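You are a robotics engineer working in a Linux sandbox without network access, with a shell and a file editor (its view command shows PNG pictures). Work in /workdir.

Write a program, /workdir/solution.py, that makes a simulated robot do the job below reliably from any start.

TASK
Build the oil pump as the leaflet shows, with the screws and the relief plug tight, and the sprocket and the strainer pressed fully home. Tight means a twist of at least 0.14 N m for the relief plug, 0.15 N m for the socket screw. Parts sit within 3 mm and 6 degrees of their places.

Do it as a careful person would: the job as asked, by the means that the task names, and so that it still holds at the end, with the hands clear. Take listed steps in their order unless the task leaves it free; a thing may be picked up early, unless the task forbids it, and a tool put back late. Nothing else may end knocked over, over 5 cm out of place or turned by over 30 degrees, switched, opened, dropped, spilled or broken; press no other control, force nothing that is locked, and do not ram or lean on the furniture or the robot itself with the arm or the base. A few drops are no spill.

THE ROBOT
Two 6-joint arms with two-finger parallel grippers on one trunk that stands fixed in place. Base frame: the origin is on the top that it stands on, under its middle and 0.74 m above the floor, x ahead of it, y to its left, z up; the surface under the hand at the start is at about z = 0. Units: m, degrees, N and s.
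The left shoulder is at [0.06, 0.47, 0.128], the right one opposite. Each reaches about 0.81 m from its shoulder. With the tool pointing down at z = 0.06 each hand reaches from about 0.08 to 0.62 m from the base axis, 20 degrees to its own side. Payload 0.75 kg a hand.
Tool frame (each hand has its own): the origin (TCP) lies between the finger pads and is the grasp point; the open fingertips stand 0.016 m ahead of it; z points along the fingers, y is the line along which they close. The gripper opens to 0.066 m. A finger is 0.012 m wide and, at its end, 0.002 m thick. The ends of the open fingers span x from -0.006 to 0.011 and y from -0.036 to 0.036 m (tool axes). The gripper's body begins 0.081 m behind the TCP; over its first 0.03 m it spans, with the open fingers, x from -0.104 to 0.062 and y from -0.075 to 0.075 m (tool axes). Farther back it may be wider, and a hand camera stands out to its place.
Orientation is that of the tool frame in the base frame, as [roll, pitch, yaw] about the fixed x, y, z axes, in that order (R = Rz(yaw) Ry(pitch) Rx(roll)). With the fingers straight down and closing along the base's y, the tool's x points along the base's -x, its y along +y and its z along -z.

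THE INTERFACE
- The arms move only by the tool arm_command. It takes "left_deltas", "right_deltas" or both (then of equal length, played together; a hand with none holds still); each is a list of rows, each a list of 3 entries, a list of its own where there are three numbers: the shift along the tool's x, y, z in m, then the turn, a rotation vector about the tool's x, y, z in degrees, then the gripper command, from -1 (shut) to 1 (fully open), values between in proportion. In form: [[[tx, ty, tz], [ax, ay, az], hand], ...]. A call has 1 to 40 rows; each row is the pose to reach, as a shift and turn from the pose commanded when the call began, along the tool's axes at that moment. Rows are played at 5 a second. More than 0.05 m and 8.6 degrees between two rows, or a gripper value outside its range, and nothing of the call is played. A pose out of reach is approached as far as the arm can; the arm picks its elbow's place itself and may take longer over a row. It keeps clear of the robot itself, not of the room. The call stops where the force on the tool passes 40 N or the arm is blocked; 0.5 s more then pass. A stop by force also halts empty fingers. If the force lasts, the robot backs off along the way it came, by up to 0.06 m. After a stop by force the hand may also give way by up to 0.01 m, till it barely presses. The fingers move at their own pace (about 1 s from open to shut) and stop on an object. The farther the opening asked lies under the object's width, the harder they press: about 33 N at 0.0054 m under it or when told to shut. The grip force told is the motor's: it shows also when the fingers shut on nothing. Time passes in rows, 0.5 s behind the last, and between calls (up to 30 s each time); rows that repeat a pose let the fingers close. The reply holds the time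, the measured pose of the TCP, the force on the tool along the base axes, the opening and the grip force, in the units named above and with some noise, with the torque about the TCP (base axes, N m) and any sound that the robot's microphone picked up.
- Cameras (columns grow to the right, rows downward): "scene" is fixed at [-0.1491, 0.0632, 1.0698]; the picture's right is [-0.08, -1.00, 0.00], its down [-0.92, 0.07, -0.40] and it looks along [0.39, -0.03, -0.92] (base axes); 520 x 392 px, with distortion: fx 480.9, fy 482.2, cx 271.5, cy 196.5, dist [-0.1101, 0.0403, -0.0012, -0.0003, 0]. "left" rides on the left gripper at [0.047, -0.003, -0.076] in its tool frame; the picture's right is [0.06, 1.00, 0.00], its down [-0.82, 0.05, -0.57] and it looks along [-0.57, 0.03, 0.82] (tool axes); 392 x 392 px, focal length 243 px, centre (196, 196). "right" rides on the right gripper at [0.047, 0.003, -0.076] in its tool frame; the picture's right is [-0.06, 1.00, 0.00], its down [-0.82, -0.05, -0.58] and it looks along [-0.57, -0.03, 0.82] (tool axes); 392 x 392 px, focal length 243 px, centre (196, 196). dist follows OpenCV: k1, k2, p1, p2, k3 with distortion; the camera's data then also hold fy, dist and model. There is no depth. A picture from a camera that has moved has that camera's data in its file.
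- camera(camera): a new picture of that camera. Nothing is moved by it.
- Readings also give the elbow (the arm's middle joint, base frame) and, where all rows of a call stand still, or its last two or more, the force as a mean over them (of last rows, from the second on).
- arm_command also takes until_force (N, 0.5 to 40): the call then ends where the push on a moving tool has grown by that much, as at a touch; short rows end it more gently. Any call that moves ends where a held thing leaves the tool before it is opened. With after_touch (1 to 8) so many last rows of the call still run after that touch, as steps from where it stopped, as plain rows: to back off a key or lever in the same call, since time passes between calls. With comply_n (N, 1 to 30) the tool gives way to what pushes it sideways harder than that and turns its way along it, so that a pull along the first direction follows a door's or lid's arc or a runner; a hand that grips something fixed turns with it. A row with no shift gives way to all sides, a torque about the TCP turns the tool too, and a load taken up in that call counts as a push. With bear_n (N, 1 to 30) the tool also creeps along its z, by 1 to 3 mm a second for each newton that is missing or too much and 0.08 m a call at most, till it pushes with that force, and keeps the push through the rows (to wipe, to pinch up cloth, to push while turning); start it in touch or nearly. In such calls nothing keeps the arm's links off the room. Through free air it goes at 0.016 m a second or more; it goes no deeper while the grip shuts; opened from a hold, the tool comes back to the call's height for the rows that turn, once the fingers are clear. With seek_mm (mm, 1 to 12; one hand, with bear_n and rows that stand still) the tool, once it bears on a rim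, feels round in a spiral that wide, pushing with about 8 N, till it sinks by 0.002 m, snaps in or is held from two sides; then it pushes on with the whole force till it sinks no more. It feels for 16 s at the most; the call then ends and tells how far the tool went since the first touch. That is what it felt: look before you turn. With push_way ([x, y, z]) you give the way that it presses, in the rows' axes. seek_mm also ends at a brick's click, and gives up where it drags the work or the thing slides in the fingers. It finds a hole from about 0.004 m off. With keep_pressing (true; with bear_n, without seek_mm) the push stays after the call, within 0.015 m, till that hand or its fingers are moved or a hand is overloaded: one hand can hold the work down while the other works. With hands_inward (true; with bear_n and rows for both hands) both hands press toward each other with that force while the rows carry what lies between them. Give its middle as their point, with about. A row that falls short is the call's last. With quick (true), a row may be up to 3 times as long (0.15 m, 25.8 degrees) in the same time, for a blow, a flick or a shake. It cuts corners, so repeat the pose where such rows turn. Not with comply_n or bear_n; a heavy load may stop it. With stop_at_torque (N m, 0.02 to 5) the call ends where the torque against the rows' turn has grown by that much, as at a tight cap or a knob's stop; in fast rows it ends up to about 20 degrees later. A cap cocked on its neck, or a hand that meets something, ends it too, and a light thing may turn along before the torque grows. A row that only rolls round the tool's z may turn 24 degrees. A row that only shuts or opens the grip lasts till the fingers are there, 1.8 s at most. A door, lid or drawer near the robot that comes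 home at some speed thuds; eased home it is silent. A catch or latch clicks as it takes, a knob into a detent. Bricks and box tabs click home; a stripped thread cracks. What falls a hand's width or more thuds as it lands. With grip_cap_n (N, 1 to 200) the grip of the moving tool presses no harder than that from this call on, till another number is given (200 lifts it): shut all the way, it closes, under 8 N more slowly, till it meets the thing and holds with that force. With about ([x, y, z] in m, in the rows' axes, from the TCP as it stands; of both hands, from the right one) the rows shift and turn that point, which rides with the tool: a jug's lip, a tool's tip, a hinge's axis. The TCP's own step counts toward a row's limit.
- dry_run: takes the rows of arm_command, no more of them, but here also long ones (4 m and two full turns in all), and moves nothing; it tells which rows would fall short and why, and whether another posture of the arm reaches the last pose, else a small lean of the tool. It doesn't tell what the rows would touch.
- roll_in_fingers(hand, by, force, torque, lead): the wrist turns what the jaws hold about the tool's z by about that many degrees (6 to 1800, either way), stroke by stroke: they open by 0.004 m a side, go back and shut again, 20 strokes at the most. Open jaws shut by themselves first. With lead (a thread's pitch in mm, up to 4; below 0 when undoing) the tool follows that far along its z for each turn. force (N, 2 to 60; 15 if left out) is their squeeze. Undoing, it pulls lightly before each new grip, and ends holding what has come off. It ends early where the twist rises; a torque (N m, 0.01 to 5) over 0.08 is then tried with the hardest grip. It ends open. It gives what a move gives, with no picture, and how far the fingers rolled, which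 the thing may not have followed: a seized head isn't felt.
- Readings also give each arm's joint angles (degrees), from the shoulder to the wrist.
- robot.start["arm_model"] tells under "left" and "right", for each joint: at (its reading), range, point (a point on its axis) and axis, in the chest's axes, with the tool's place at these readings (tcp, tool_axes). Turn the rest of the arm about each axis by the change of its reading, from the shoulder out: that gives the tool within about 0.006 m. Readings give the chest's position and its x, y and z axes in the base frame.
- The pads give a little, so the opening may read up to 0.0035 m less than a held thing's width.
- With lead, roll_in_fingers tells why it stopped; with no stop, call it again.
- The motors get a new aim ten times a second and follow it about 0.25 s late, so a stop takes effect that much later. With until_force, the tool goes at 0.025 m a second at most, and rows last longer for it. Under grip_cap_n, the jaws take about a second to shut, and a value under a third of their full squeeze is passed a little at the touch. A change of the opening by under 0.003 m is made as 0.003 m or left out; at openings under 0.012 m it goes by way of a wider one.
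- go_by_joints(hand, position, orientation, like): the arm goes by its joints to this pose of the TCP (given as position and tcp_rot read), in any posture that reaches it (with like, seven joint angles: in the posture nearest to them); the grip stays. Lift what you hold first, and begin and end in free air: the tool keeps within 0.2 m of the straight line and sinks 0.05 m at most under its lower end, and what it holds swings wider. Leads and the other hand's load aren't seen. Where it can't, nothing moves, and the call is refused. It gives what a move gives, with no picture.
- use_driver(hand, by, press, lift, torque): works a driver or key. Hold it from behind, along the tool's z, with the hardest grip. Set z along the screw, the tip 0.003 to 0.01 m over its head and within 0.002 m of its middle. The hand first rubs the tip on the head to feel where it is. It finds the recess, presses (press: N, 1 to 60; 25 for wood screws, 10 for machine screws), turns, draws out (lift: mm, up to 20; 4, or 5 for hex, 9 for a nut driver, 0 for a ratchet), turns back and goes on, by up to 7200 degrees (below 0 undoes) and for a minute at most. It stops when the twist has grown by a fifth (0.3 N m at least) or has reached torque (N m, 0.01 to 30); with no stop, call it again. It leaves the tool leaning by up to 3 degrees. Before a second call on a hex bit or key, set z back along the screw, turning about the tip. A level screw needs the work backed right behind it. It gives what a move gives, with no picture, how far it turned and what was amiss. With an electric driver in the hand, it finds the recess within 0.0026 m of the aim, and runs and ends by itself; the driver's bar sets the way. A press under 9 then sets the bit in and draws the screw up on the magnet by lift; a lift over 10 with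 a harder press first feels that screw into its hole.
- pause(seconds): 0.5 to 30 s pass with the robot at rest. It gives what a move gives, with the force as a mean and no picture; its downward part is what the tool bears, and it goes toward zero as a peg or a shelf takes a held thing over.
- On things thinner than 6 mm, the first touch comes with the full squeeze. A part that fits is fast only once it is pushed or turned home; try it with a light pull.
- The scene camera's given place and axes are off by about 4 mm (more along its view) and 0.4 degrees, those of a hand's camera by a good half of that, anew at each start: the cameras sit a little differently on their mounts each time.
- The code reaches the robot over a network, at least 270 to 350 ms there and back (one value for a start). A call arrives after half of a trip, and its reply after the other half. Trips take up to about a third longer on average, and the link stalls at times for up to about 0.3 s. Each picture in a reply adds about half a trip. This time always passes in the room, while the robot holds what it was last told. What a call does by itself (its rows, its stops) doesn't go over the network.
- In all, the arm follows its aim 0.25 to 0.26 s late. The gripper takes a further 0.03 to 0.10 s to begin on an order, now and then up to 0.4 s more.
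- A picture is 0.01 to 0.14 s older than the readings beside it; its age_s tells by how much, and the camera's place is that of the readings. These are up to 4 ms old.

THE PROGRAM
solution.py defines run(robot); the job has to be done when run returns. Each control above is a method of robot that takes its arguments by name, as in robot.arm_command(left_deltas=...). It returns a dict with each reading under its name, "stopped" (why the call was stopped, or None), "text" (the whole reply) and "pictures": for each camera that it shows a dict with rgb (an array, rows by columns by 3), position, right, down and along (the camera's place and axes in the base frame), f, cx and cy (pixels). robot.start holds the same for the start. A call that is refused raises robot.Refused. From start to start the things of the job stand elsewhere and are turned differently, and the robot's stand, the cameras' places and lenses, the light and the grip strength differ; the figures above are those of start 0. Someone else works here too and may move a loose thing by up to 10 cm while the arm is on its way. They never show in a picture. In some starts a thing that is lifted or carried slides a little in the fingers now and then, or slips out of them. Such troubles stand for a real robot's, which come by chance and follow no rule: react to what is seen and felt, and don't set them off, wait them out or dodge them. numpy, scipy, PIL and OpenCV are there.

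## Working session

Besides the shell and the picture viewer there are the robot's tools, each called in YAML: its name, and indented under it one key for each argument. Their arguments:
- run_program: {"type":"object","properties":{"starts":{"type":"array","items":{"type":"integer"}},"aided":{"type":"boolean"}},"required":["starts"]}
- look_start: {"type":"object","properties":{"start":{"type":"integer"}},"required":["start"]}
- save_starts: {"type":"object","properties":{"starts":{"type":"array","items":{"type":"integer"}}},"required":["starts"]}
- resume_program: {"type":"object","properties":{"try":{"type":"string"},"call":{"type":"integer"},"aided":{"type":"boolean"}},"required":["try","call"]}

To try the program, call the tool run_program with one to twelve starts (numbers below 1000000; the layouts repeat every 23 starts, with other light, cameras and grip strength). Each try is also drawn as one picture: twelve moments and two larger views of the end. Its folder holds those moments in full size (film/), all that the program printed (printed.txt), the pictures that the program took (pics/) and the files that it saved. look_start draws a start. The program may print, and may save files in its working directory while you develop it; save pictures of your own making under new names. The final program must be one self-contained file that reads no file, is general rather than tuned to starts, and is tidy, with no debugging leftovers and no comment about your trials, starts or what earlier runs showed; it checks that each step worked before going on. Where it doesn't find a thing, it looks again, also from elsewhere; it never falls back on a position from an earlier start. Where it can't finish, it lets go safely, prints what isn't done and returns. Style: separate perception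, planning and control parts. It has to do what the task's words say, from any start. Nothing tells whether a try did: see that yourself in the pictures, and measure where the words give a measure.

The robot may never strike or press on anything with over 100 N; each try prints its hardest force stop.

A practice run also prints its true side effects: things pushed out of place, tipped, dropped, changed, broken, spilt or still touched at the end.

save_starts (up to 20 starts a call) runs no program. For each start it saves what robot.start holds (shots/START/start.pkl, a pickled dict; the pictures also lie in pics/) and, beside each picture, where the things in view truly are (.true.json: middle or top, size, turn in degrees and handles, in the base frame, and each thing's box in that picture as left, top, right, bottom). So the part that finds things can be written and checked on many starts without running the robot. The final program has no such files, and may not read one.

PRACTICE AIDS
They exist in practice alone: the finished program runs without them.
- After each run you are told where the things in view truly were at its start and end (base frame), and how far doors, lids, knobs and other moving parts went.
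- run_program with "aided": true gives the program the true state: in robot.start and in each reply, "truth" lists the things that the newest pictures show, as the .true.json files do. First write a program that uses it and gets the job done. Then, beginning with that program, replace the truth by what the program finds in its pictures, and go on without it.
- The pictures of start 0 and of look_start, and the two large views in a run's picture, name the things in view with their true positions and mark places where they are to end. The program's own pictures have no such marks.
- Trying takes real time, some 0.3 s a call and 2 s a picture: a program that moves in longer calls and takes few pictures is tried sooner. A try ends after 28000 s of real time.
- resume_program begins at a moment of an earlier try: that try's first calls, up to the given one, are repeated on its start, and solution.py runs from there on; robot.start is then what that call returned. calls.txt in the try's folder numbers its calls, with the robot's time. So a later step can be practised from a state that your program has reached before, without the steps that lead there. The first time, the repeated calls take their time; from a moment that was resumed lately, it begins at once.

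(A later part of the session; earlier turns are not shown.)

```bash
cd /workdir && cat src/65_arm.py
```

```text
class Trouble(Exception):
    """A step has gone wrong in a way that another try may mend."""


class NoWay(Trouble):
    """An arm has no way to a pose, and has not moved."""


class Friction:
    """Learns how far each joint's aim has to lead it: for its sag, and for a dry friction that grows with its load."""

    def __init__(self):
        self.states = np.array([[0.0] * 6, [0, -0.165, -0.15, -0.55, -0.45, 0],
                                [0.11, 0.14, 0.12, 0.13, 0.17, 0.12], [0, 0.105, 0.1, 0.3, 0.3, 0]]).T
        self.covariance = np.tile(np.diag([0.06, 0.03, 0.08, 0.025]) ** 2, (6, 1, 1))

    @staticmethod
    def causes(loads, ways):
        return np.c_[np.ones(6), loads, ways * np.ones(6), ways * np.abs(loads)]

    def lead(self, loads, ways):
        return (self.states * self.causes(loads, ways)).sum(1)

    def expect_change(self, spread):
        self.covariance[:, 0, 0] += spread ** 2

    def learn(self, lead, loads, moved):
        """A joint that has come to rest in free air trails its aim by all of these."""
        self.expect_change(0.015)
        causes = self.causes(loads, np.sign(moved))
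        for joint in np.flatnonzero(np.abs(moved) > 0.6):
            h, P = causes[joint], self.covariance[joint]
            miss = lead[joint] - h @ self.states[joint]
            variance = h @ P @ h + max(0.17, abs(miss) / 2) ** 2
            self.states[joint] += P @ h * miss / variance
            self.covariance[joint] = P - np.outer(P @ h, h @ P) / variance


class Arm:
    """Moves one arm to true poses, against the friction and the softness of its joints."""

    FULL_OPENING = 66.0
    SHOULDER = 1
    OUT_OF_REACH = "a pose is out of its reach"
    SCATTER = np.array([0.1, 0.1, 0.12, 0.1, 0.1, 0.1])
    STIFFNESS = np.radians([70, 245, 280, 62, 110, 10])

    def __init__(self, robot, side):
        self.robot, self.side, start = robot, side, robot.start
        chest = pose(np.array(start["chest position"]) * 1000, nearest_rotation(np.array(start["chest axes"]).T))
        self.chain = Chain(start["arm_model"][side], chest)
        self.calibration, self.friction = Calibration(self.chain), Friction()
        self.sounds, self.stop = [], None
        self.note(start)
        self.aim, self.asked_opening = self.joints, self.FULL_OPENING

    def note(self, reply):
        """Takes in the readings of a reply; the reading of the tool's pose sharpens those of the joints."""
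        def reading(name):
            return np.array(reply[f"{self.side}_{name}"], float)

        self.read = pose(reading("position") * 1000, from_angles(*reading("tcp_rot")))
        joints = reading("joint angles")[Chain.JOINTS]
        J, miss = self.chain.jacobian(joints), difference(self.read, self.chain.place(joints)[0])
        self.joints = joints + np.linalg.solve(J.T @ J + 0.5 * np.eye(6), J.T @ miss)
        self.opening = float(reading("opening")) * 1000
        self.force = reading("ft_force")  #DEV
        self.sounds.append(str(reply.get("heard", "")))
        self.twist, self.reply = -reading("torque") @ self.read[:3, 2], reply

    def has_heard(self, sound):
        return any(sound in heard for heard in self.sounds)

    def tool(self):
        return self.calibration.predict(self.joints)[0]

    def aim_for(self, joints, ways=0):
        return joints + self.friction.lead(self.chain.gravity_loads(joints), ways)

    def relax(self):
        """Sets the aim to where the joints are, so that the arm pushes on nothing."""
        self.aim = self.aim_for(self.joints)
        T = self.chain.place(self.aim)[0]
        try:
            self.note(self.robot.go_by_joints(hand=self.side, position=(T[:3, 3] / 1000).tolist(),
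                                              orientation=to_angles(T[:3, :3]).tolist(),
                                              like=np.insert(self.aim, 2, 0.0).tolist()))
        except self.robot.Refused:
            self.note(self.robot.pause(seconds=0.5))

    def command(self, steps, **options):
        """Plays rows, given as poses from the commanded one; a call that is cut short leaves the arm relaxed."""
        grip = 2 * self.asked_opening / self.FULL_OPENING - 1
        rows = [[(shift / 1000).tolist(), turn.tolist(), grip] for shift, turn in steps]
        self.note(self.robot.arm_command(**{self.side + "_deltas": rows}, **options))
        self.stop = self.reply["stopped"]
        if not self.stop and "out of reach" in self.reply["text"]:
            self.stop = self.OUT_OF_REACH
        if not self.stop and "bear_n" not in options and np.abs(self.aim - self.joints).max() > 8:
            self.stop = "it is far from its aim"
        dev_command(self, options)  #DEV
        if self.stop:
            self.relax()
        return not self.stop

    def play(self, aims, **options):
        """Commands these joint angles, one set to a row."""
        while aims:
            back, steps = inverse(self.chain.place(self.aim)[0]), []
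            for aim in aims[:40]:
                step = back @ self.chain.place(aim)[0]
                if np.abs(aim - self.aim).sum() > 170 and np.linalg.norm(rotation_vector(step[:3, :3])) > 140:
                    break
                steps.append((step[:3, 3], rotation_vector(step[:3, :3])))
            self.aim, aims = aims[len(steps) - 1], aims[len(steps):]
            if not self.command(steps, **options):
                raise Trouble(f"the {self.side} arm was stopped: {self.stop}")

    def rows_to(self, last, aim, stride):
        """Even steps from one aim to another, none longer than the stride or than a row may turn."""
        count = 1
        while True:
            aims = np.linspace(last, aim, count + 1)
            poses = [self.chain.place(a)[0] for a in aims]
            steps = np.array([difference(b, a) for a, b in zip(poses, poses[1:])]).reshape(-1, 2, 3)
            over = max((np.linalg.norm(steps, axis=2) / (stride, 7.5)).max(), np.abs(aims[1] - aims[0]).max() / 12)
            if over <= 1:
                return list(aims[1:])
            count = int(np.ceil(count * over))

    def follow(self, *legs, stride=40.0, free=True, extra=0.0):
        """Goes along legs, each a list of joint readings; it takes up the joints' slack first and rests after each."""
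        aims, here = [self.aim], self.joints
        for leg in legs:
            for index, there in enumerate(leg):
                moved = there - here
                ways = np.clip(moved / 0.05, -1, 1)
                if index == 0 and np.abs(moved).max() > 1:
                    aims += self.rows_to(aims[-1], self.aim_for(here, ways), 40.0)
                aims += self.rows_to(aims[-1], self.aim_for(there, ways) + ways * extra, stride)
                here = there
            aims += aims[-1:] * 2
        self.play(aims[1:] + [self.aim_for(here)])
        if free:
            self.friction.learn(aims[-1] - self.joints, self.chain.gravity_loads(self.joints), moved)
            if np.abs(self.joints - here).max() > 1.2:
                log("    off its aim", self.joints - here)  #DEV
                self.relax()

    def admits(self, tool, opening):
        """Asks the robot whether it lets the fingers, so far open, come to a true pose and a little nearer its foot."""
        outward = (tool[:3, 3] - self.chain.points[1]) * (1, 1, 0)
        if np.linalg.norm(outward) > 230:
            return True
        high = self.chain.reach(shifted(tool, 60 * UP + 40 * unit(outward)), ease=0)
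        goal = None if high is None else self.calibration.joints_for(shifted(tool, -4 * unit(outward)), high)
        if goal is None:
            return False
        if abs(self.asked_opening - opening) > 1:
            self.grip(opening)
        back = inverse(self.chain.place(self.aim)[0])
        steps = [back @ self.chain.place(aim)[0] for aim in (*np.linspace(self.aim, high, 7)[1:], goal)]
        rows = [[(step[:3, 3] / 1000).tolist(), rotation_vector(step[:3, :3]).tolist(), 1] for step in steps]
        log("    dry", to_angles(tool[:3, :3]), self.robot.dry_run(**{self.side + "_deltas": rows})["text"][:110])  #DEV
        return f"{len(rows)} (row" not in self.robot.dry_run(**{self.side + "_deltas": rows})["text"]

    def straight(self, start, end, near):
        """Joint readings along a straight line between true poses, or None if it leaves the arm's reach."""
        path = []
        for T in between(start, end, int(np.linalg.norm(end[:3, 3] - start[:3, 3]) / 25) + 1):
            near = self.calibration.joints_for(T, near)
            if near is None:
                return None
            path.append(near)
        return path

    def move(self, target, stride=12.0, free=True):
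        """Goes straight to a true pose nearby."""
        path = self.straight(self.tool(), target, self.joints)
        if path is None:
            raise Trouble(f"the {self.side} arm can't reach")
        self.follow(path, stride=stride, free=free)

    def grip(self, opening, **options):
        self.asked_opening = min(opening, self.FULL_OPENING)
        self.play([self.aim] * 2, **options)

    def dip_way(self, point):
        """How a point of the tool moves for each mm that the shoulder alone raises it, and the turn for that."""
        motion = lever(self.tool()[:3, :3] @ point)[:3] @ self.chain.jacobian(self.joints)[:, self.SHOULDER]
        return motion / motion[2], np.eye(6)[self.SHOULDER] / motion[2]

    def dip(self, point, depth):
        """Lowers a point of the tool by the shoulder alone, which leaves no sideways scatter; a stop just ends it."""
        with contextlib.suppress(Trouble):
            self.follow([self.joints - depth * self.dip_way(point)[1]], stride=4.0, free=False)

    def correction(self, miss, point, tolerance):
        """The change of joints that best makes up for a miss at a point of the tool, moving few of them."""
        J = lever(self.tool()[:3, :3] @ point) @ self.chain.jacobian(self.joints) / tolerance[:, None]
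        miss, options = miss / tolerance, []
        for used in list(itertools.product((0, 1), repeat=6))[1:]:
            change = np.linalg.lstsq(J * used, miss, rcond=None)[0] * used
            options.append((np.sum((J @ change - miss) ** 2) + 0.5 * np.sum((J * self.SCATTER * used) ** 2), change))
        return min(options, key=lambda option: option[0])[1]

    def line_up(self, target, point, heights, sideways, turn=0.6, tries=8):
        """Brings a point of the tool to where a dip of the shoulder takes it to its place in the target pose.

        It ends between the two heights over that place, and gives the miss that is left.
        """
        tolerance, extra = np.array([sideways, sideways, 0.8, 0.6, 0.6, turn]), np.zeros(6)
        for attempt in range(tries + 1):
            tool, way = self.tool(), self.dip_way(point)[0]
            miss = np.r_[apply(target, point) - apply(tool, point), difference(target, tool)[3:]]
            inside = heights[0] <= -miss[2] <= heights[1]
            miss[:3] += way * (-miss[2] if inside else np.mean(heights))
            near = np.hypot(*miss[:2]) < sideways * (1 + 0.5 * attempt / tries)
            if attempt == tries or (inside and near and (np.abs(miss[3:]) < 1.5 * tolerance[3:]).all()):
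                log("    line_up", attempt, miss)  #DEV
                return np.linalg.norm(miss[:3])
            before, change = self.joints, self.correction(miss, point, tolerance)
            self.follow([before + change], free=False, extra=extra)
            DEV.setdefault('lu', []).append((self.side, attempt, before, change, extra, self.joints, miss))  #DEV
            short = np.abs(change) - (self.joints - before) * np.sign(change)
            extra = np.where(change == 0, extra, (extra + 0.5 * short.clip(-0.25, 0.25)).clip(-0.3, 0.6))

    def press(self, target, force, point):
        """Goes on to a true pose with a push straight down; each joint is led by as much as it will give."""
        goal = self.calibration.joints_for(target, self.joints)
        if goal is None:
            raise Trouble(f"the {self.side} arm can't reach")
        J = lever(target[:3, :3] @ point)[:3] @ self.chain.jacobian(goal)
        give = np.degrees(J.T @ (-force * UP)) / 1000 / self.STIFFNESS
        aim = self.aim_for(goal, 0.5 * np.clip((goal - self.joints) / 0.3, -1, 1)) + give
        self.play(self.rows_to(self.aim, aim, 5.0) + [aim] * 3)
        dev_press(self, give)  #DEV

    def press_on(self, target, force, point):
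        """Presses toward a true pose a few mm at a time, for as long as the tool gets on and nothing snaps."""
        while True:
            before = self.tool()[2, 3]
            left = max(0, before - 4 - target[2, 3])
            self.press(shifted(target, UP * left), force, point)
            if left == 0 or self.tool()[2, 3] > before - 2 or self.has_heard("snap"):
                return

    def sink(self, target):
        """Goes down to a true pose in short moves, for as long as the tool gets on."""
        while True:
            left = max(0, self.tool()[2, 3] - 13 - target[2, 3])
            self.move(shifted(target, UP * left), 4.0, free=False)
            if left == 0 or self.tool()[2, 3] > target[2, 3] + left + 6:
                return

    def ease(self):
        """Takes a push back by degrees."""
        self.play(self.rows_to(self.aim, self.aim_for(self.joints), 10.0))

    def bear(self, force, seek=None, turns=(0.0, 0.0)):
        """Pushes straight down, feeling round for a hole or turning about the upright if asked; then relaxes."""
        down = -self.tool()[2, :3]
        options = {"bear_n": force, **({"seek_mm": seek} if seek else {})}
        if down[2] < 0.999:
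            options["push_way"] = down.tolist()
        if self.command([(np.zeros(3), down * turn) for turn in turns], **options):
            self.relax()

    def roll(self, angle, step=22.0, **options):
        """Turns the wrist alone, clockwise as seen from behind; tells whether it went all the way."""
        count = int(np.ceil(abs(angle) / step))
        self.aim = self.aim + angle * self.chain.clockwise
        turns = np.r_[np.arange(1, count + 1), count] / count * angle
        return self.command([(np.zeros(3), UP * turn) for turn in turns], **options)
```

```bash
cd /workdir && cat src/80_hand.py
```

```text
# ---------------------------------------------------------------------------------------------------------
# Control: what one hand can do
# ---------------------------------------------------------------------------------------------------------

class Hand:
    """One arm with its camera, and the part that it holds."""

    def __init__(self, robot, arm, bench):
        self.arm, self.bench, self.side = arm, bench, arm.side
        self.eye, self.planner = Eye(robot, self.arm), Planner(self.arm, bench)
        self.held = self.grasp = self.plan = None

    def look(self, *loose, without=None):
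        """Finds where the hand truly is, and where the given things are."""
        self.check_hold()
        view, bench = self.eye.shoot(), self.bench
        things = [t for t in bench.landmarks() if t not in loose and t is not without] + list(loose)
        blockers = [bench.key] + [p for p in bench.standing() if p not in things]
        if self.held:
            blockers.append(Thing("held", self.held.shape, self.arm.tool() @ self.grasp))
        before = self.arm.tool()  #DEV
        fit = self.eye.fix(view, things, loose, blockers)
        dev_look(self, fit, before, things, loose)  #DEV
        return view, fit

    def grips(self, width):
        return abs(self.arm.opening - width) < 4

    def check_hold(self):
        if self.held and not self.grips(self.plan.width):
            raise Trouble(f"the {self.held.name} has slipped out of the fingers")

    def travel(self, goal, opening=None):
        if opening:
            self.arm.asked_opening = min(opening, Arm.FULL_OPENING)
        load = apply(self.grasp, self.held.shape.corners()[::3]) if self.held else np.zeros((0, 3))
        self.arm.follow(*self.planner.route(goal, load))

    def go_to_see(self, point, distance, turn=0, yaw=None):
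        """Brings the camera before a point, facing along a yaw or turned from the arm; tells whether there is a way to."""
        yaw = self.planner.bearing_of(point) + turn if yaw is None else yaw
        for viewpoint in itertools.islice(self.planner.views(point, self.eye.mount, distance, yaw), 2):
            with contextlib.suppress(NoWay):
                self.travel(viewpoint, Arm.FULL_OPENING)
                return True
        return False

    def rise(self, height, stride=12.0, free=True):
        self.arm.move(shifted(self.arm.tool(), UP * height), stride, free)

    def back_off(self):
        """Gets clear after a trouble, and notes a part that is gone from the fingers."""
        arm, part = self.arm, self.held
        arm.relax()
        if not (part and self.grips(self.plan.width)) and arm.asked_opening == 0:
            arm.grip(arm.opening + 8)
        if arm.stop == Arm.OUT_OF_REACH and arm.tool()[2, 3] > 70:
            arm.move(shifted(arm.tool(), 25 * self.planner.away_from_trunk(arm.tool()[:3, 3])), free=False)
        tool = arm.tool()
        way_up = [joints for z, joints in self.planner.column(tool, arm.joints) if z < min(tool[2, 3] + 90, 200)]
        if part and arm.asked_opening:
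            self.lose()
        if way_up[1:]:
            arm.follow(way_up[1:], stride=8.0, free=False)

    def lose(self):
        """Notes where a part that has left the fingers is to be expected."""
        part, bench = self.held, self.bench
        self.let_go(LOST)
        foot = apply(inverse(bench.place_of(part, part.mouths[0])), part.pose[:3, 3])
        if np.hypot(*foot[:2]) < (6 if part.lead else 2) and foot[2] < 0:
            self.note_placed(part)
        else:
            part.pose = flat_pose(*apply(part.pose, part.middle)[:2])

    # Finding parts

    def scan(self, part, view, around, reach=Sweep.REACH):
        """Searches a view for an upright part near a place, and notes the others that show; tells whether it is there."""
        bench, camera, area = self.bench, self.eye.camera()[0], around[:2] + np.outer((-1, 1), (reach, reach))
        seen = False
        for other in bench.loose():
            found = spot(view, camera, other.shape, area, other.symmetry, bench.fixtures(), 3)
            dev_scan(other, found, other is part)  #DEV
            if found and found[0][0] > (0.45 if other is part else 0.65):
                other.pose = nearest_look_alike(found[0][1], other.pose, other.symmetry)
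                seen |= other is part
        return seen

    def hunt(self, part, view, around):
        """Searches a view for a part that may lie any way, and looks closely at what may be it; tells whether it is."""
        search, before = Search(self.bench, part), part.pose
        search.add(view, self.eye.camera()[0])
        rough = [T for score, T in search.poses_near(around, Sweep.REACH, 2.2)
                 if score > 0.4 and part.sweep.failures_at(apply(T, part.middle)) < 2]
        middles = np.array([apply(T, part.middle) for T in rough]).reshape(-1, 3)
        for index in best_apart(middles, -np.arange(len(middles)), 25, 2):
            search, part.pose = Search(self.bench, part), rough[index]
            for turn in (-50, 50, 0):
                if self.go_to_see(middles[index], 150, turn + 25 * part.sweep.failures_at(middles[index])):
                    search.add(self.look()[0], self.eye.camera()[0])
            found = search.sure_pose_near(middles[index]) if len(search.plain_views) > 1 else None
            if getattr(search, "found", 0): dev_hunt(self, part, search, (0, rough[index]), *search.found[0])  #DEV
            if found is not None:
                part.pose, part.where = found, ASTRAY
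                return True
            part.sweep.dead_ends.append(middles[index])
        part.pose = before
        return False

    def refine(self, part):
        """Looks again at an upright part that is about to be taken; tells whether it is still there."""
        part.information = information_of([4, 4, 0.2, 0.1, 0.1, 3])
        fit = self.look(part)[1]
        if fit and fit.share(part) > 0.4:
            part.pose = fit.pose_of(part)
        return fit and fit.share(part) > 0.4

    # Taking parts and putting them down

    @staticmethod
    def overhang(T, part, tool):
        """How far a part at this pose reaches up over the fingertips."""
        return apply(T, part.shape.corners())[:, 2].max() - apply(tool, FINGERTIP)[2]

    def pick(self, part, plan):
        """Takes a part as planned; gives False if it isn't where it was."""
        arm, planned, hold = self.arm, part.pose, plan.hold
        over = self.overhang(part.pose, part, part.pose @ hold)
        self.travel(shifted(part.pose @ hold, UP * (over + 40)), plan.width + plan.spare)
        fixes = []
        if part.where != LOOSE:
            fixes.append(self.look()[1])
        elif not self.scan(part, self.look()[0], part.pose[:3, 3], 110) or np.abs(difference(part.pose, planned)).max() > 12:
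            return False
        arm.move(shifted(part.pose @ hold, UP * (over + 4)))
        if part.where not in (LOOSE, ASTRAY) or tilt_of(part.pose) > 3:
            fixes.append(self.look()[1])
        elif not self.refine(part) and part.where == LOOSE:
            return False
        if part.where == SEATED and not any(fixes):
            raise Trouble(f"the tray of the {part.name} doesn't show")
        if arm.line_up(shifted(part.pose @ hold, UP * over), FINGERTIP, (1, 7), 2.0, 2.0) > 4:
            raise Trouble(f"the fingers don't get over the {part.name}")
        arm.move(shifted(part.pose @ hold, UP * 0.3), 6.0, free=part.where != ASTRAY)
        if arm.line_up(part.pose @ hold, FINGERTIP, (-0.7, 0.9 if plan.turn is not None else 2.5), 0.7, 1.0, 5) > 3:
            raise Trouble(f"the fingers don't get round the {part.name}")
        self.close_on(part, plan)
        return True

    def close_on(self, part, plan):
        """Shuts the fingers on a part and lifts it clear."""
        arm = self.arm
        before = inverse(arm.tool()) @ part.pose  #DEV
        arm.grip(0, grip_cap_n=part.squeeze)
        log("  gripped", part.name, arm.opening, "moved", difference(inverse(arm.tool()) @ part.pose, before))  #DEV
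        if not self.grips(plan.width):
            raise Trouble(f"the fingers have missed the {part.name}")
        self.grasp = inverse(arm.tool()) @ part.pose
        self.grasp[1, 3] -= apply(self.grasp, apply(plan.hold, FINGERTIP))[1]
        depth = part.mouths[0] - part.pose[2, 3] if part.where == STUCK else 0
        self.held, self.plan, part.where, part.sweep = part, plan, HELD, None
        arm.relax()
        self.expect_new_load()
        self.rise(16 + max(depth - 10, 0), 5.0, free=False)
        self.rise(25)
        dev_lifted(self)  #DEV

    def expect_new_load(self):
        self.arm.friction.expect_change(0.1)
        self.arm.calibration.expect_change()

    def let_go(self, where):
        part, self.held = self.held, None
        part.pose, part.where = self.arm.tool() @ self.grasp, where
        self.expect_new_load()

    def release(self, where, spare):
        """Opens the fingers and rises clear of the part."""
        part = self.held
        self.check_hold()
        self.let_go(where)
        self.arm.grip(self.arm.opening + spare)
        self.rise(self.overhang(part.pose, part, self.arm.tool()) + 30, 8.0)

    def put_down(self):
        """Sets the held part down on a free spot of the bench or, with no way to one, on what is under it."""
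        part, arm, tilt = self.held, self.arm, self.plan.tilt
        tool = self.planner.free_spot(part, self.grasp, self.plan.width, tilt)[1]
        try:
            if tool is None:
                raise NoWay
            self.travel(shifted(tool, UP * 25))
        except NoWay:
            tool = self.planner.lowered(arm.tool(), apply(self.grasp, part.shape.corners()))
        self.look()
        arm.move(shifted(tool, UP * 7), 6.0)
        arm.line_up(tool, FINGERTIP, (5, 9), 2.0, 2.0, 3)
        arm.press_on(shifted(tool, -2 * UP), 1, apply(self.grasp, part.middle))
        dev_down(self, tool)  #DEV
        arm.ease()
        self.release(LOST if part.seat or tilt % 180 else LOOSE, SPARE_OPENING)
        part.pose = flat_pose(*apply(part.pose, part.middle)[:2], 0, yaw_of(part.pose))

    # Fitting a held part

    def check_grasp(self, view, large_only=False):
        """Refines the part's place in the fingers; a large part shows also whether it has slid down in them."""
        part, options = self.held, []
        to_hold = lever(self.grasp[:3, :3] @ part.hold)
        information = to_hold.T @ information_of([0.6, 0.15, 0.4, 0.5, 0.7, 3.0 if part.period else 0.3]) @ to_hold
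        for slide in (0, 2.5, 5, 7.5):
            thing = Thing(part.name, part.shape, self.grasp @ pose(-slide * UP))
            thing.information = information
            fit = Fit(view, self.eye.mount, [thing], None, [thing]).run((5, 4, 3, 2, 2) if slide else (8, 6, 4, 3, 2, 2))
            if not slide or fit.count() > 45:
                options.append((fit.count() - (6 + 2 * slide if slide else 0), fit, thing))
        _, fit, thing = max(options, key=lambda option: option[0])
        dev_grasp(self, fit, thing)  #DEV
        if fit.share() > 0.45 and fit.count() > (45 if large_only else 12):
            self.grasp = fit.pose_of(thing)

    def depth_under(self, height):
        return height - apply(inverse(self.bench.body.pose), (self.arm.tool() @ self.grasp)[:3, 3])[2]

    def tool_for(self, height):
        return self.bench.place_of(self.held, height, self.plan.turn) @ inverse(self.grasp)

    def insert(self):
        """Carries the held part to its place, brings it in and lets go."""
        part = self.held
        self.arm.sounds.clear()
        self.travel(self.tool_for(part.mouths[0] + 25))
        self.check_grasp(self.look()[0])
        for mouth in part.mouths:
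            self.enter(mouth)
        self.lower()
        self.release(PLACED, 7)
        self.note_placed(part)

    def note_placed(self, part):
        turn = self.bench.turn_of(part.pose)
        part.pose, part.where = self.bench.place_of(part, part.let_go if part.lead else part.home, turn), PLACED

    def enter(self, mouth):
        """Brings the part's foot in at a mouth: past the chamfer if that is the shaft's, just onto it if a thread's."""
        arm, part = self.arm, self.held
        depth = 4.2 if mouth == SHAFT_TOP else 2.2
        for attempt in range(4):
            if mouth == part.mouths[0] or attempt:
                arm.move(self.tool_for(mouth + 3), 6.0, free=not attempt)
            else:
                arm.sink(self.tool_for(mouth + 3))
            view = self.look()[0]
            if mouth == part.mouths[0]:
                self.check_grasp(view, large_only=True)  # the hole's rim would pass for the foot of a small part
            if self.depth_under(mouth) < -12:
                break
            foot = apply(self.grasp, (*part.hold[:2], 0))
            for _ in range(3):
                if arm.line_up(self.tool_for(mouth), foot, (1.2, 4), 0.35, 0.5 if part.period else 3.0) < 1.1:
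                    break
            at_thread = mouth - part.let_go < depth
            arm.dip(foot, (3.0 if at_thread else max(5.5, depth + 2.5)) - self.depth_under(mouth))
            dev_depth(self, "dipped", mouth)  #DEV
            if at_thread:
                return
            if abs(self.depth_under(mouth) - 0.3) > 0.9 and self.depth_under(mouth) < depth:
                arm.dip(foot, max(7.0, depth + 4) - self.depth_under(mouth))
                dev_depth(self, "dipped again", mouth)  #DEV
            if self.depth_under(mouth) >= depth:
                return
            arm.bear(6, seek=3)
            dev_depth(self, "sought", mouth)  #DEV
            aside = (apply(arm.tool(), foot) - apply(self.tool_for(mouth), foot))[:2]
            if self.depth_under(mouth) >= 4.2 and np.hypot(*aside) < 5.5:
                return
            if part.hold[2] > part.width:  # a slender part may have swung in the fingers and is to be taken afresh
                self.plan = replace(self.plan, turn=None)
                break
        raise Trouble(f"the {part.name} doesn't go in")

    def lower(self):
        """Takes a part that has entered down to where it is let go; a thread is set on with a light push."""
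        arm, part = self.arm, self.held
        target, foot = self.tool_for(part.let_go), self.grasp[:3, 3]
        arm.sink(target)
        dev_depth(self, "lowered", part.let_go)  #DEV
        for force in (4, 8, 13, 18, 22) if part.push else (4, 8):
            if -self.depth_under(part.let_go) < (0.3 if part.push or part.lead else 1.5) or arm.has_heard("snap"):
                break
            arm.press_on(target, force, foot)
            dev_depth(self, f"pressed {force}", part.let_go)  #DEV
        arm.ease()
        if self.depth_under(part.mouths[-1] - 3 if part.push else part.let_go + 7.5) < 0:
            raise Trouble(f"the {part.name} sticks")

    # Checking a part in its place

    def measure(self, part):
        """How much higher than expected a part shows in its place, or None if it doesn't show; notes its turn."""
        view, bench, fits = self.look(without=part)[0], self.bench, []
        camera, others = self.eye.camera()[0], [t for t in bench.landmarks() if t is not part]
        for rise in np.arange(0, part.mouths[0] + 3 - part.pose[2, 3], 4):
            thing = Thing(part.name, part.shape, shifted(part.pose, UP * rise), (0.3, 0.3, 2.0, 0.3, 0.3, 4.0))
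            fit = Fit(view, camera, [thing], None, [thing], others).run((5, 3, 2, 2))
            fits.append((fit.count() / max(fit.expected[part.name], 25), fit.pose_of(thing)))
        share, seen = max(fits, key=lambda item: item[0])
        log("  measured", part.name, [(round(s, 2), round(float(T[2, 3] - part.pose[2, 3]), 1)) for s, T in fits][:8], truth_of(part, seen))  #DEV
        if share < 0.45:
            return None
        part.pose = flat_pose(*part.pose[:3, 3], yaw_of(seen))
        return seen[2, 3] - part.pose[2, 3]

    def measure_from_round_about(self, part):
        """Measures a part from other sides, till it shows."""
        point = apply(part.pose, UP * part.height)
        for turn in (0, 60, -60):
            if self.go_to_see(point, 140, turn):
                if (rise := self.measure(part)) is not None:
                    return rise
        return None

    def press_home(self, part, rise):
        """Presses a part that stands too high by about the rise; gives how far above their end the fingertips stay."""
        arm, (opening, height) = self.arm, part.pressed_at
        point = apply(self.bench.place_of(part, height, self.bench.turn_of(part.pose)), (*part.hold[:2], 0))
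        tool = self.planner.upright_over(point, opening, part)
        rise = max(part.home + part.height + rise - height, 0)
        self.travel(shifted(tool, UP * (rise + 30)))
        arm.grip(opening, grip_cap_n=200)
        self.look(without=part)
        arm.move(shifted(tool, UP * (rise + 8)), 6.0)
        arm.line_up(shifted(tool, UP * rise), FINGERTIP, (5, 9), 0.6, 3.0, 5)
        arm.sounds.clear()
        for force in (6, 14, 22, 27, 31, 35) if part.push else (5,):
            arm.press_on(tool, force, FINGERTIP)
            log("  tips", force, difference(arm.tool(), tool), "F", arm.force, arm.has_heard("snap"))  #DEV
            left = arm.tool()[2, 3] - tool[2, 3]
            if arm.has_heard("snap") or left < (part.leeway if force >= part.push else -3):
                break
        arm.ease()
        arm.move(shifted(tool, UP * (rise + 30)), 8.0)
        return left


class Turner:
    """Runs a threaded part down and tightens it with the fingers of one hand."""

    def __init__(self, hand, part, spare=4.5):
        self.hand, self.arm, self.bench, self.part = hand, hand.arm, hand.bench, part
        self.opening = part.width * (1.16 if part.grasp_period else 1) + spare
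        self.first, self.room = hand.planner.stroke(part, self.grip_point(part.home), self.opening)

    def grip_point(self, height):
        return self.bench.place_of(self.part, max(height, self.part.home) + self.part.turned_at)[:3, 3]

    def stroke(self):
        """The tool's pose at the start of a stroke, with the fingers on flats if there are any, and its angle."""
        part, period = self.part, self.part.grasp_period
        start = pose(self.grip_point(part.pose[2, 3] - 0.5) + FINGERTIP, self.first[:3, :3])
        if not period:
            return start, self.room
        ahead = (yaw_of(start @ pose(R=pointing_down(0))) + 90 - yaw_of(part.pose) + 5) % period - 5
        return start @ flat_pose(0, 0, 0, ahead), (self.room - ahead) // period * period

    def come_down(self, start, over=13.0):
        """Goes up clear of the head, turns back there, and comes down round it."""
        hand, arm = self.hand, self.arm
        arm.grip(self.opening)
        if arm.tool()[2, 3] < start[2, 3] + over - 3:
            hand.rise(start[2, 3] + over + 1 - arm.tool()[2, 3], 6.0, free=False)
        arm.follow([hand.planner.joints_at(shifted(start, UP * over))])
        hand.look()
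        arm.move(start, 6.0)

    def take_head(self, start, afresh):
        for _ in range(3):
            if afresh:
                self.come_down(start)
            if self.arm.line_up(start, FINGERTIP, (-0.5, 0.5), 0.7, 3.0, 5) < 2:
                self.arm.grip(0, grip_cap_n=200)
                if self.hand.grips(self.part.width):
                    return
            afresh = True
        raise Trouble(f"the fingers don't get hold of the {self.part.name}")

    def hover(self):
        self.hand.travel(shifted(self.stroke()[0], UP * 45), self.opening)

    def straighten(self, crosswise):
        """Pinches the head and rocks it under a light push, so that a part that leans finds its thread.

        Tells whether the head is there.
        """
        hand, arm, part, pivot = self.hand, self.arm, self.part, pose(FINGERTIP + 11 * UP)
        turn, rise = min((part.grasp_period or 90) * crosswise, self.room), UP * (part.let_go - part.pose[2, 3])
        tool = shifted(self.stroke()[0] @ flat_pose(0, 0, 0, turn), rise - 5 * UP)
        self.hover()
        self.come_down(tool, 19)
        arm.grip(0, grip_cap_n=15)
        if there := hand.grips(part.width):
            part.pose = shifted(part.pose, rise)
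            with contextlib.suppress(Trouble):  # a head that is held by its edge may leave the fingers
                for lean in (0, 7, 15, 5, -5, -15, -6, 0):
                    arm.press(shifted(tool @ pivot @ pose(R=rotation((0, lean, 0))) @ inverse(pivot), -UP), 2, FINGERTIP)
                    log("  rocked", lean, arm.opening, truth_of(part, part.pose))  #DEV
                arm.ease()
        arm.grip(self.opening)
        hand.rise(45)
        return there

    def wind_up(self, room):
        """Turns on in small steps till the part is well over tight; gives the twist that it has borne."""
        arm, twists, best, gripped = self.arm, [0.0], 0.0, self.arm.tool()
        for _ in range(int(min(room, 70) / 4.5)):
            walked = np.linalg.norm(difference(arm.tool(), gripped)[:2])
            if best > self.part.tight + 0.1 or walked > 4 or not arm.roll(4.5):
                break
            twists.append(arm.twist)
            best = max(best, np.mean(twists[-2:]))
        log("     wound", np.array(twists[1:]), "open", arm.opening, "walked", (inverse(arm.tool()) @ gripped)[:3, 3])  #DEV
        arm.relax()
        return best

    def run(self):
        """Gives the twist that the part is tightened with."""
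        hand, arm, part, twists = self.hand, self.arm, self.part, [0.0]
        self.hover()
        hand.look()
        seated, afresh = part.pose[2, 3] <= part.home, True
        for _ in range(int(360 * ((part.pose[2, 3] - part.home) / part.lead + 3) / max(self.room - 60, 60)) + 6):
            start, span = self.stroke()
            self.take_head(start @ flat_pose(-2 * (seated and not part.grasp_period), 0), afresh)
            before = arm.joints @ arm.chain.clockwise
            if seated:
                twists.append(self.wind_up(span))
                seated, afresh = max(twists) > 0.12, True
            else:
                seated = afresh = not arm.roll(span, stop_at_torque=0.1)
            turned = arm.joints @ arm.chain.clockwise - before
            height = max(part.pose[2, 3] - turned / 360 * part.lead, part.home)
            part.pose = self.bench.place_of(part, height, self.bench.turn_of(part.pose) - turned)
            log("  stroke", turned, "open", arm.opening, "twist", arm.twist, "z", height)  #DEV
            arm.grip(self.opening)
            if max(twists) > part.tight + 0.1 - 0.012 * np.sum(np.array(twists) > 0.12) or len(twists) > 6:
                break
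            if not afresh:
                arm.roll(-turned)
                log("  back", arm.twist)  #DEV
        hand.rise(45)
        return max(twists)
```

```bash
cd /workdir && sed -n 165,242p src/45_fit.py; grep -n "spot(" src/*.py
```

```text
        return []
    pan, roll = np.arange(-span, span + 0.1, 0.7), np.arange(-0.7 * span, 0.7 * span + 0.1, 1.4)
    turns = np.array([(a, b, c) for a in pan for b in pan for c in roll])
    matrices = np.array([rotation(t) for t in turns])
    scores = Evidence(view, 2.5).score(edges, edges[:, :3] @ matrices, edges[:, 3:6], edges[:, 6:9])
    return [camera @ pose(R=matrices[i]) for i in best_apart(turns, scores, 1.5, count)]


def resting(shape, tilt, turn):
    """The pose of a shape that rests on a level place at the origin, leaning by tilt toward the heading of turn."""
    R = rotation((0, 0, turn)) @ rotation((0, tilt, 0))
    middle = R[:, 2] * shape.corners()[:, 2].max() / 2
    return pose((-middle[0], -middle[1], -(shape.corners() @ R[2]).min()), R)


def grid_over(area, grain):
    """Points of the bench, from the lowest x and y of an area to its highest."""
    return np.stack(np.meshgrid(*(np.arange(a, b, grain) for a, b in zip(*area)), [0.0]), -1).reshape(-1, 3)


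def in_sight(view, camera, places, blockers):
    near_free = cv2.dilate(view.free, np.ones((41, 41)))
    pixels = view.project(apply(inverse(camera), places)).clip(0, (view.width - 1, view.height - 1))
    seen = near_free[tuple(np.int32(pixels).T[::-1])] > 0
    for thing in blockers:
        back = inverse(thing.pose)
        seen[seen] = ~thing.shape.hides(apply(back, camera[:3, 3]), apply(back, places[seen] + UP))
    return seen


def likely_poses(shots, shape, places, rests, grain, count):
    """Of all the rests at all the places, the poses in which the shape's edges show best in the views together."""
    scores = np.zeros((len(rests), len(places)))
    for view, camera in shots:
        back, distance = inverse(camera), np.linalg.norm(camera[:3, 3] - places.mean(0))
        evidence = Evidence(view, max(0.8, 0.55 * grain * view.focal[0] / distance))
        tiles = np.unique((places - places.min(0)) // (0.5 * min(distance, 600)), axis=0, return_inverse=True)[1].ravel()
        for tile, (k, rest) in itertools.product(range(tiles.max() + 1), enumerate(rests)):
            eye = apply(inverse(shifted(rest, places[tiles == tile].mean(0))), camera[:3, 3])
            edges = shape.edges_from(eye)
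            edges = edges[((eye - edges[:, :3]) * edges[:, 6:9]).sum(1) * edges[:, 11] <= 0]
            edges = some_of(edges[~shape.hides(eye, edges[:, :3] + 0.7 * edges[:, 6:9] + 0.5 * UP)], 56)
            edges = edges_in(pose(R=back[:3, :3]) @ rest, edges)
            points = apply(back, places[tiles == tile])[:, None] + edges[:, :3]
            scores[k, tiles == tile] += evidence.score(edges, points, edges[:, 3:6], edges[:, 6:9])
    best = np.argsort(-scores.ravel())[:5000]
    rest, place = np.divmod(best, len(places))
    chosen = best_apart(np.c_[places[place, :2] / grain, rest], scores.ravel()[best], 2.5, count)
    return [shifted(rests[rest[i]], places[place[i]]) for i in chosen]


def spot(view, camera, shape, area, span, blockers=(), count=5):
    """Where a shape may stand on the bench: (share of its edges found, pose) for the likeliest places, best first.

    The area is its lowest and its highest x and y; the shape is tried in turns over the span, around zero.
    """
    radius = np.linalg.norm(shape.corners()[:, :2], axis=1).max()
    pixel = np.linalg.norm(camera[:3, 3] - (*np.mean(area, axis=0), 0)) / view.focal[0]
    grain = max(1.3 * pixel, 1.5, 0.65 * np.sqrt(radius))
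    places, step = grid_over(area, grain), np.degrees(1.8 * grain / radius)
    places = places[in_sight(view, camera, places, blockers)]
    turns = (np.arange(int(span / step) + 1) + 0.5) * span / (int(span / step) + 1) - span / 2
    if not len(places):
        return []

    def fitted(start):
        thing = Thing("sought", shape, start, (grain, grain, 0.2, 0.1, 0.1, step))
        fit = Fit(view, camera, [thing], None, [thing], blockers).run((max(3, 1.5 * grain / pixel), 3, 2, 2))
        return fit.count() / max(fit.expected["sought"], 0.35 * len(shape.samples)), fit.pose_of(thing)

    starts = likely_poses([(view, camera)], shape, places, [flat_pose(0, 0, 0, turn) for turn in turns], grain, count)
    best, *others = sorted(map(fitted, starts), key=lambda item: -item[0])
    if 0 < span < 2 * step:  # teeth that are finer than the search may have settled out of step
        again = [fitted(best[1] @ flat_pose(0, 0, 0, span * k / 3)) for k in (-1, 0, 1)]
        best = max(best, *again, key=lambda item: item[0])
    return [best, *others]


src/45_fit.py:216:def spot(view, camera, shape, area, span, blockers=(), count=5):
src/57_overview.py:19:            share, thing.pose = (spot(view, view.told_pose, thing.shape, area, 90, found) or [(0.0, thing.pose)])[0]
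src/57_overview.py:37:        return spot(view, view.told_pose, part.shape, WORKSPACE, part.symmetry, blockers)
src/58_planner.py:158:                    cost = self.free_spot(part, inverse(pick.hold), pick.width, goal)[0]
src/58_planner.py:168:    def free_spot(self, part, grasp, width, tilt):
src/80_hand.py:83:            found = spot(view, camera, other.shape, area, other.symmetry, bench.fixtures(), 3)
src/80_hand.py:189:        tool = self.planner.free_spot(part, self.grasp, self.plan.width, tilt)[1]
```

```bash
cd /workdir && cat src/58_planner.py
```

```text
# ---------------------------------------------------------------------------------------------------------
# Planning: grasps and routes that keep clear of everything
# ---------------------------------------------------------------------------------------------------------

SPARE_OPENING = 14.0


@dataclass
class Plan:
    """How to hold a part, and either its turn against the body as it is fitted or its tilt as it is set down."""

    cost: float
    hold: np.ndarray = None
    width: float = 0.0
    spare: float = SPARE_OPENING
    turn: float = None
    tilt: float = 0.0

    def __lt__(self, other):
        return self.cost < other.cost


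class Planner:
    """Chooses how one arm holds things and which way it goes."""

    PITCHES = (0, -14, 14, -24, 24, -33, 33)

    def __init__(self, arm, bench):
        self.arm, self.bench = arm, bench

    def room(self, *without):
        return Room([t for t in self.bench.obstacles() if t not in without] + [self.bench.room_of_trunk])

    def beside_shoulder(self, radius, bearing, height):
        """An upright pose at a bearing from the shoulder, counted outward from straight ahead."""
        shoulder = self.arm.chain.points[1]
        bearing *= np.sign(shoulder[1])
        return pose(shoulder * (1, 1, 0) + radius * heading(bearing) + UP * height, pointing_down(bearing))

    def outward_to(self, point):
        return (point - self.arm.chain.points[1]) * (1, 1, 0)

    def away_from_trunk(self, point):
        """The level way from the mast or from the arm's foot, whichever is nearer."""
        return unit(min(point * (1, 1, 0), self.outward_to(point), key=np.linalg.norm))

    def bearing_of(self, point):
        outward = self.outward_to(point)
        return np.degrees(np.arctan2(outward[1], outward[0]))

    def joints_at(self, tool):
        """Joint readings for a true pose."""
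        joints = self.arm.chain.reach(tool, ease=0)
        joints = None if joints is None else self.arm.calibration.joints_for(tool, joints)
        if joints is None or not self.arm.chain.allows(joints, 1):
            raise NoWay(f"the {self.arm.side} arm can't reach")
        return joints

    def cost(self, room, tool, points, rise=50.0, margin=1.5):
        """How awkward it is to come down to this pose from so high over it; infinite if it can't be done."""
        joints = self.arm.chain.reach(tool)
        if joints is None or abs(joints[5]) > 160 or self.arm.chain.reach(shifted(tool, UP * rise)) is None:
            return np.inf
        gaps = room.gaps(apply(tool, points), margin + 0.1 * (16 - points[:, 2]).clip(0, 110))
        if tool[2, 2] > -0.93:
            gaps = np.r_[gaps, room.gaps(self.arm.chain.forearm(joints), np.full(5, 50.0)) - 0.45]
        if gaps.min() < 0.3:
            return np.inf
        stretch, bent = max(0, 55 - joints[2]) / 25, max(0, 45 - joints[4]) / 15
        return 4 * np.sum(np.maximum(0, 1.6 - gaps) ** 2) + stretch ** 2 + bent ** 2 + (joints[5] / 200) ** 4

    def best(self, room, tools, opening, rise=50.0):
        """The cost and the index of the least awkward of these poses."""
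        points = gripper_points(opening)
        costs = [self.cost(room, tool, points, rise) for tool in tools]
        return min(costs), int(np.argmin(costs))

    def distrust(self, part, hold):
        """A cost for holds like those that have failed with this arm."""
        return sum(3.0 for side, failed in part.failed_holds
                   if side == self.arm.side and np.linalg.norm(difference(hold, failed)[3:]) < 20)

    @staticmethod
    def holds(point, pitch, period=0):
        """Poses of the tool all round a part's axis, leaning from it by the pitch, with the fingertips at a point."""
        axes = [pointing_down(yaw, pitch) for yaw in np.arange(90, 450, period or 15)]
        return [pose(point - R @ FINGERTIP, R) for R in axes]

    def fitting(self, part):
        """The best plan for taking an upright part straight to its place."""
        room, bench, plans = self.room(part), self.bench, [Plan(np.inf)]
        fitting, height = bench.fitting_turn(part), max(part.let_go, BODY_TOP + 2 - part.hold[2])
        points = gripper_points(part.width + SPARE_OPENING)
        for pitch in self.PITCHES:
            leaning = (abs(pitch) / 14) ** 2 * (4 if part.push else 1) + (pitch > 0)
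            if leaning > min(plans).cost:
                break
            holds = self.holds(part.hold, pitch, part.grasp_period)
            picks = np.array([self.cost(room, part.pose @ hold, points) + self.distrust(part, hold) for hold in holds])
            allowed = (k for k in np.argsort(picks)
                       if np.isfinite(picks[k]) and self.arm.admits(part.pose @ holds[k], part.width + SPARE_OPENING))
            for index in itertools.islice(allowed, 2 if part.period else 1):
                turns = fitting + np.arange(0, 360, part.period or 15)
                tools = [bench.place_of(part, height, turn) @ holds[index] for turn in turns]
                cost, best = self.best(room, tools, part.width + 6, part.mouths[0] + 25 - height)
                cost += self.unsteadiness(shifted(tools[best], UP * (part.mouths[0] - height)))
                plans.append(Plan(leaning + picks[index] + cost, holds[index], part.width, turn=turns[best]))
        return min(plans)

    def unsteadiness(self, tool):
        """A cost for a nearly straight elbow, with which the arm can't be moved finely."""
        joints = self.arm.chain.reach(tool, ease=0)
        return np.inf if joints is None else (max(0, 43 - joints[2]) / 4) ** 2

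    def kinds_of_hold(self, part):
        """Sets of holds with their width and cost, one for each lean against the part's axis.

        An upright part may also be held off its middle, away from the arm's foot, and one that lies by its ends.
        """
        if tilt_of(part.pose) < 30:
            aside = part.hold + 0.14 * part.width * unit(self.outward_to(part.pose[:3, 3])) @ part.pose[:3, :3]
            period = part.grasp_period if part.grasp_period > 30 else 10
            return ([(self.holds(part.hold, pitch, part.grasp_period), part.width, 0) for pitch in self.PITCHES + (-45, 45)]
                    + [(self.holds(aside, pitch, period), 0.93 * part.width, 10) for pitch in (-33, -45)])
        kinds = [(self.holds(UP * height, pitch), width, 5 * rank)
                 for rank, (height, width) in enumerate(part.waists) for pitch in range(-169, 181, 13)]
        if part.height < 50:
            kinds.append(([hold @ flat_pose(0, 0, 0, turn) for hold in self.holds(part.middle, 90) for turn in (90, -90)],
                          part.height, 0))
        return [([hold @ pose(UP * depth) for hold in holds for depth in (5, 3, 1)], *rest) for holds, *rest in kinds]

    def picks(self, part):
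        """The best plan of each kind for taking a part as it lies; the fingertips may graze what it lies on."""
        room, level = self.room(part), 0.4 if tilt_of(part.pose) < 30 else 0.2
        cramped = np.linalg.norm(self.outward_to(part.pose[:3, 3])) < 160
        for holds, width, least in self.kinds_of_hold(part):
            plans = [Plan(np.inf)]
            for spare, risk in ((SPARE_OPENING, least), (6, least + 3)):
                points = gripper_points(width + spare)
                for hold in holds if cramped or min(plans).cost > risk + 3 else ():
                    tool = shifted(part.pose @ hold, UP * 1.5)
                    if tool[2, 2] < -0.55 and abs(tool[2, 1]) < level:
                        shallow = 0.2 * (apply(tool, FINGERTIP) - apply(part.pose, apply(hold, FINGERTIP) * UP))[2] + 1
                        cost = risk + 2 * (1 + tool[2, 2]) + min(max(shallow, 0), 1.5) + self.distrust(part, hold)
                        plans.append(Plan(cost + self.cost(room, tool, points, margin=0.6), hold, width, spare))
            allowed = (plan for plan in sorted(plans)[:8]
                       if np.isfinite(plan.cost) and self.arm.admits(part.pose @ plan.hold, width + plan.spare))
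            yield from itertools.islice(allowed, 1)

    def rescue(self, part):
        """The best plan for setting a part down on a free spot: upright if that can be done, else so that it can next."""
        picks, tilt, plans = sorted(self.picks(part)), tilt_of(part.pose), [Plan(np.inf)]
        settled = tilt < 30 or np.abs(np.array(part.rests) - tilt).min() < 3
        goals = [(0, 0.0), (180, 0.0)][:1 + part.reversible] if settled else []
        for goal, detour in goals + [way for way in zip(part.rests[1:], (12.0, 30.0)) if 60 < way[0] < 180]:
            for pick in picks:
                if pick.cost + detour < min(plans).cost:
                    cost = self.free_spot(part, inverse(pick.hold), pick.width, goal)[0]
                    plans.append(replace(pick, cost=pick.cost + detour + cost, tilt=goal))
        return min(plans)

    def free_spots(self, room, radius):
        """Points of the bench within easy reach with so much room round them."""
        ring = np.c_[np.vstack([arc(0, 0, r, count=24) for r in (0, radius / 2, radius)]), np.full(72, 2.5)]
        spots = [self.beside_shoulder(*place, 0)[:3, 3] for place in itertools.product((230, 290, 350), range(-105, 1, 15))]
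        return [spot_at for spot_at in spots if room.gaps(spot_at + ring, np.ones(72)).min() > 1]

    def free_spot(self, part, grasp, width, tilt):
        """The cost and the tool's pose for setting a held part down on the bench, at a tilt, clear of everything.

        Where the fingers would meet the bench first, the part may be left to settle by the last few mm.
        """
        room, options, points = self.room(part), [(np.inf, None)], gripper_points(width + SPARE_OPENING)
        across = grasp[int(abs(grasp[1, 2]) < 0.7)]
        spin = flat_pose(0, 0, 0, 90 - np.degrees(np.arctan2(across[1], across[0])))
        rests = [resting(part.shape, lean, turn) @ spin for lean in {tilt, -tilt % 360} for turn in range(0, 360, 30)]
        rests = [rest for rest in rests if (rest @ inverse(grasp))[2, 2] < -0.55]
        rightings = [inverse(spin) @ hold for hold in self.holds(UP * part.waists[0][0], 52)[6::12] if tilt % 180]
        if not rests:
            return options[0]
        falls = [np.clip(1.5 - apply(rest @ inverse(grasp), points)[:, 2].min(), 2, 7) for rest in rests]
        for spot_at in self.free_spots(room, 35 + np.abs(apply(rests[0], part.shape.corners())[:, :2]).max()):
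            awkward = np.linalg.norm(spot_at - self.bench.body.pose[:3, 3]) / 150 + max(0, 10 - np.linalg.norm(spot_at) / 20)
            for rest, fall in zip(rests, falls):
                raised = shifted(rest, spot_at + fall * UP)
                cost = awkward + 2 * (fall - 2) + self.cost(room, raised @ inverse(grasp), points, margin=0.6)
                if rightings and np.isfinite(cost):
                    cost += min(40, *(self.cost(room, raised @ hold, points, margin=0.6) for hold in rightings))
                options.append((cost, shifted(rest, spot_at) @ inverse(grasp)))
        return min(options, key=lambda option: option[0])

    def lowered(self, tool, load):
        """The pose straight under this one in which a load, given in the tool's frame, comes to rest."""
        points = apply(tool, load)
        return shifted(tool, -UP * (points - self.room().onto_tops(points * (1, 1, 0)))[:, 2].min())

    def upright_over(self, point, opening, *without):
        """The least awkward pose with the fingertips straight down at a point."""
        tools = [pose(point + FINGERTIP, pointing_down(yaw)) for yaw in range(0, 360, 15)]
        return tools[self.best(self.room(*without), tools, opening)[1]]

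    def stroke(self, part, point, opening):
        """The upright pose from which the wrist can turn farthest round a part, and how far that is."""
        chain, room, points = self.arm.chain, self.room(part), gripper_points(opening)
        uprights = (pose(point + FINGERTIP, pointing_down(yaw)) for yaw in (0, 120))
        middle = next((T for T in uprights if chain.reach(T) is not None), None)
        if middle is None:
            raise Trouble(f"the {self.arm.side} arm can't reach the {part.name}")
        angles = np.arange(-165, 166, 5) - chain.reach(middle) @ chain.clockwise
        tools = [middle @ flat_pose(0, 0, 0, angle) for angle in angles]
        margins = 0.8 + 0.0003 * (16 - points[:, 2]).clip(0, 130) ** 2
        free = [room.gaps(apply(tool, points), margins).min() > 1 for tool in tools]
        log("    stroke", "".join(".#"[not f] for f in free))  #DEV
        runs = [list(run) for is_free, run in itertools.groupby(range(len(free)), free.__getitem__) if is_free]
        longest = max(runs, key=len, default=[0])
        return tools[longest[0]], angles[longest[-1]] - angles[longest[0]]

    def views(self, point, mount, distance, yaw):
        """Poses from which the camera shows a point from this distance, facing about the given way; the best first."""
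        room, points, options = self.room(), gripper_points(Arm.FULL_OPENING), []
        turns = (0, 20, -20, 40, -40, 65, -65, 90, -90, 120, -120, 150, -150)
        for turn, pitch in itertools.product(turns, (0, 12, -12, 24, -24, -36)):
            axes = pointing_down(yaw + turn, pitch)
            camera = pose(R=axes) @ mount
            tool = pose(point - unit(camera[:3, :3] @ (0, -0.15, 1)) * distance - camera[:3, 3], axes)
            options.append((self.cost(room, tool, points, 10, 25) + (turn / 40) ** 2 + (pitch / 20) ** 2, tool))
        options.sort(key=lambda option: option[0])
        return (tool for cost, tool in options[:8] if np.isfinite(cost) and self.arm.admits(tool, Arm.FULL_OPENING))

    def column(self, tool, joints):
        """Heights and joint readings straight up from a true pose, as far as the arm reaches."""
        column = [(tool[2, 3], joints)]
        for height in np.arange(tool[2, 3] + 22, 300, 22):
            joints = self.arm.calibration.joints_for(shifted(tool, UP * (height - tool[2, 3])), joints)
            if joints is None or joints[2] < 28 or not self.arm.chain.allows(joints):
                break
            column.append((height, joints))
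        return column

    def drawn_in(self, joints, radius, level):
        """The joint readings with the tool no farther out from the shoulder than the radius, and at least so high."""
        chain = self.arm.chain
        tool = chain.place(joints)[0]
        outward = self.outward_to(tool[:3, 3])
        shift = unit(outward) * min(0, radius - np.linalg.norm(outward)) + UP * max(0, level - tool[2, 3])
        near = chain.solve(shifted(tool, shift), joints)
        return joints if near is None or not chain.allows(near) else near

    def route(self, goal, load):
        """Legs of joint readings to a true pose: up, across and down, with the points of a load in the tool's frame."""
        arm, room, last, options = self.arm, self.room(), self.joints_at(goal), []
        points = np.vstack([gripper_points(arm.FULL_OPENING)[::3], load])
        columns = self.column(arm.tool(), arm.joints), self.column(goal, last)
        for level, radius in itertools.product((0, 110, 150, 190, 230, 280), (None, 400, 300)):
            rising, sinking = ([q for k, (z, q) in enumerate(column) if k == 0 or z < level + 11] for column in columns)
            across = [self.drawn_in(q[-1], radius, level) for q in (rising, sinking) if radius] + sinking[-1:]
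            options.append((self.least_gap(room, rising[-1:] + across, points), [rising[1:], across, sinking[-2::-1]]))
            if options[-1][0] >= 1:
                break
        if max(gap for gap, _ in options) < 0.7:
            gap, across = self.detour(room, np.array(rising[-1:] + across), points)
            options.append((gap, [rising[1:], across, sinking[-2::-1]]))
        gap, legs = max(options, key=lambda option: option[0])
        log("    route", len(options), round(gap, 2))  #DEV
        if gap < 0.3:
            raise NoWay(f"the {arm.side} arm finds no free way")
        return [leg for leg in legs if leg]

    def detour(self, room, path, points):
        """Shifts the inner stations of a way by trial till it keeps clear; gives its least gap and its stations."""
        chain, chance, gap = self.arm.chain, np.random.default_rng(0), self.least_gap(room, path, points)
        for _ in range(300):
            trial = path.copy()
            trial[1:-1] += chance.normal(size=trial[1:-1].shape) * (9, 5, 8, 6, 6, 35)
            if gap < 1 and all(chain.is_easy(q) and q[2] > 28 and chain.place(q)[0][2, 2] < -0.8 for q in trial[1:-1]):
                gap, path = max((gap, path), (self.least_gap(room, trial, points), trial), key=lambda way: way[0])
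        return gap, list(path[1:])

    def least_gap(self, room, path, points):
        """The least gap on a way through the joints, in multiples of what is wanted."""
        least, chain = np.inf, self.arm.chain
        margins = np.r_[np.where(points[:, 2] > -60, 16.0, 22.0), [55.0] * 5]
        for here, there in zip(path, path[1:]):
            for joints in np.linspace(here, there, int(np.abs((there - here) * (1, 1, 1, 0.4, 0.5, 0.3)).max() / 2.5) + 2):
                gripper = apply(self.arm.calibration.predict(joints)[0], points)
                least = min(least, room.gaps(np.vstack([gripper, chain.forearm(joints)]), margins, 20).min())
        return least
```

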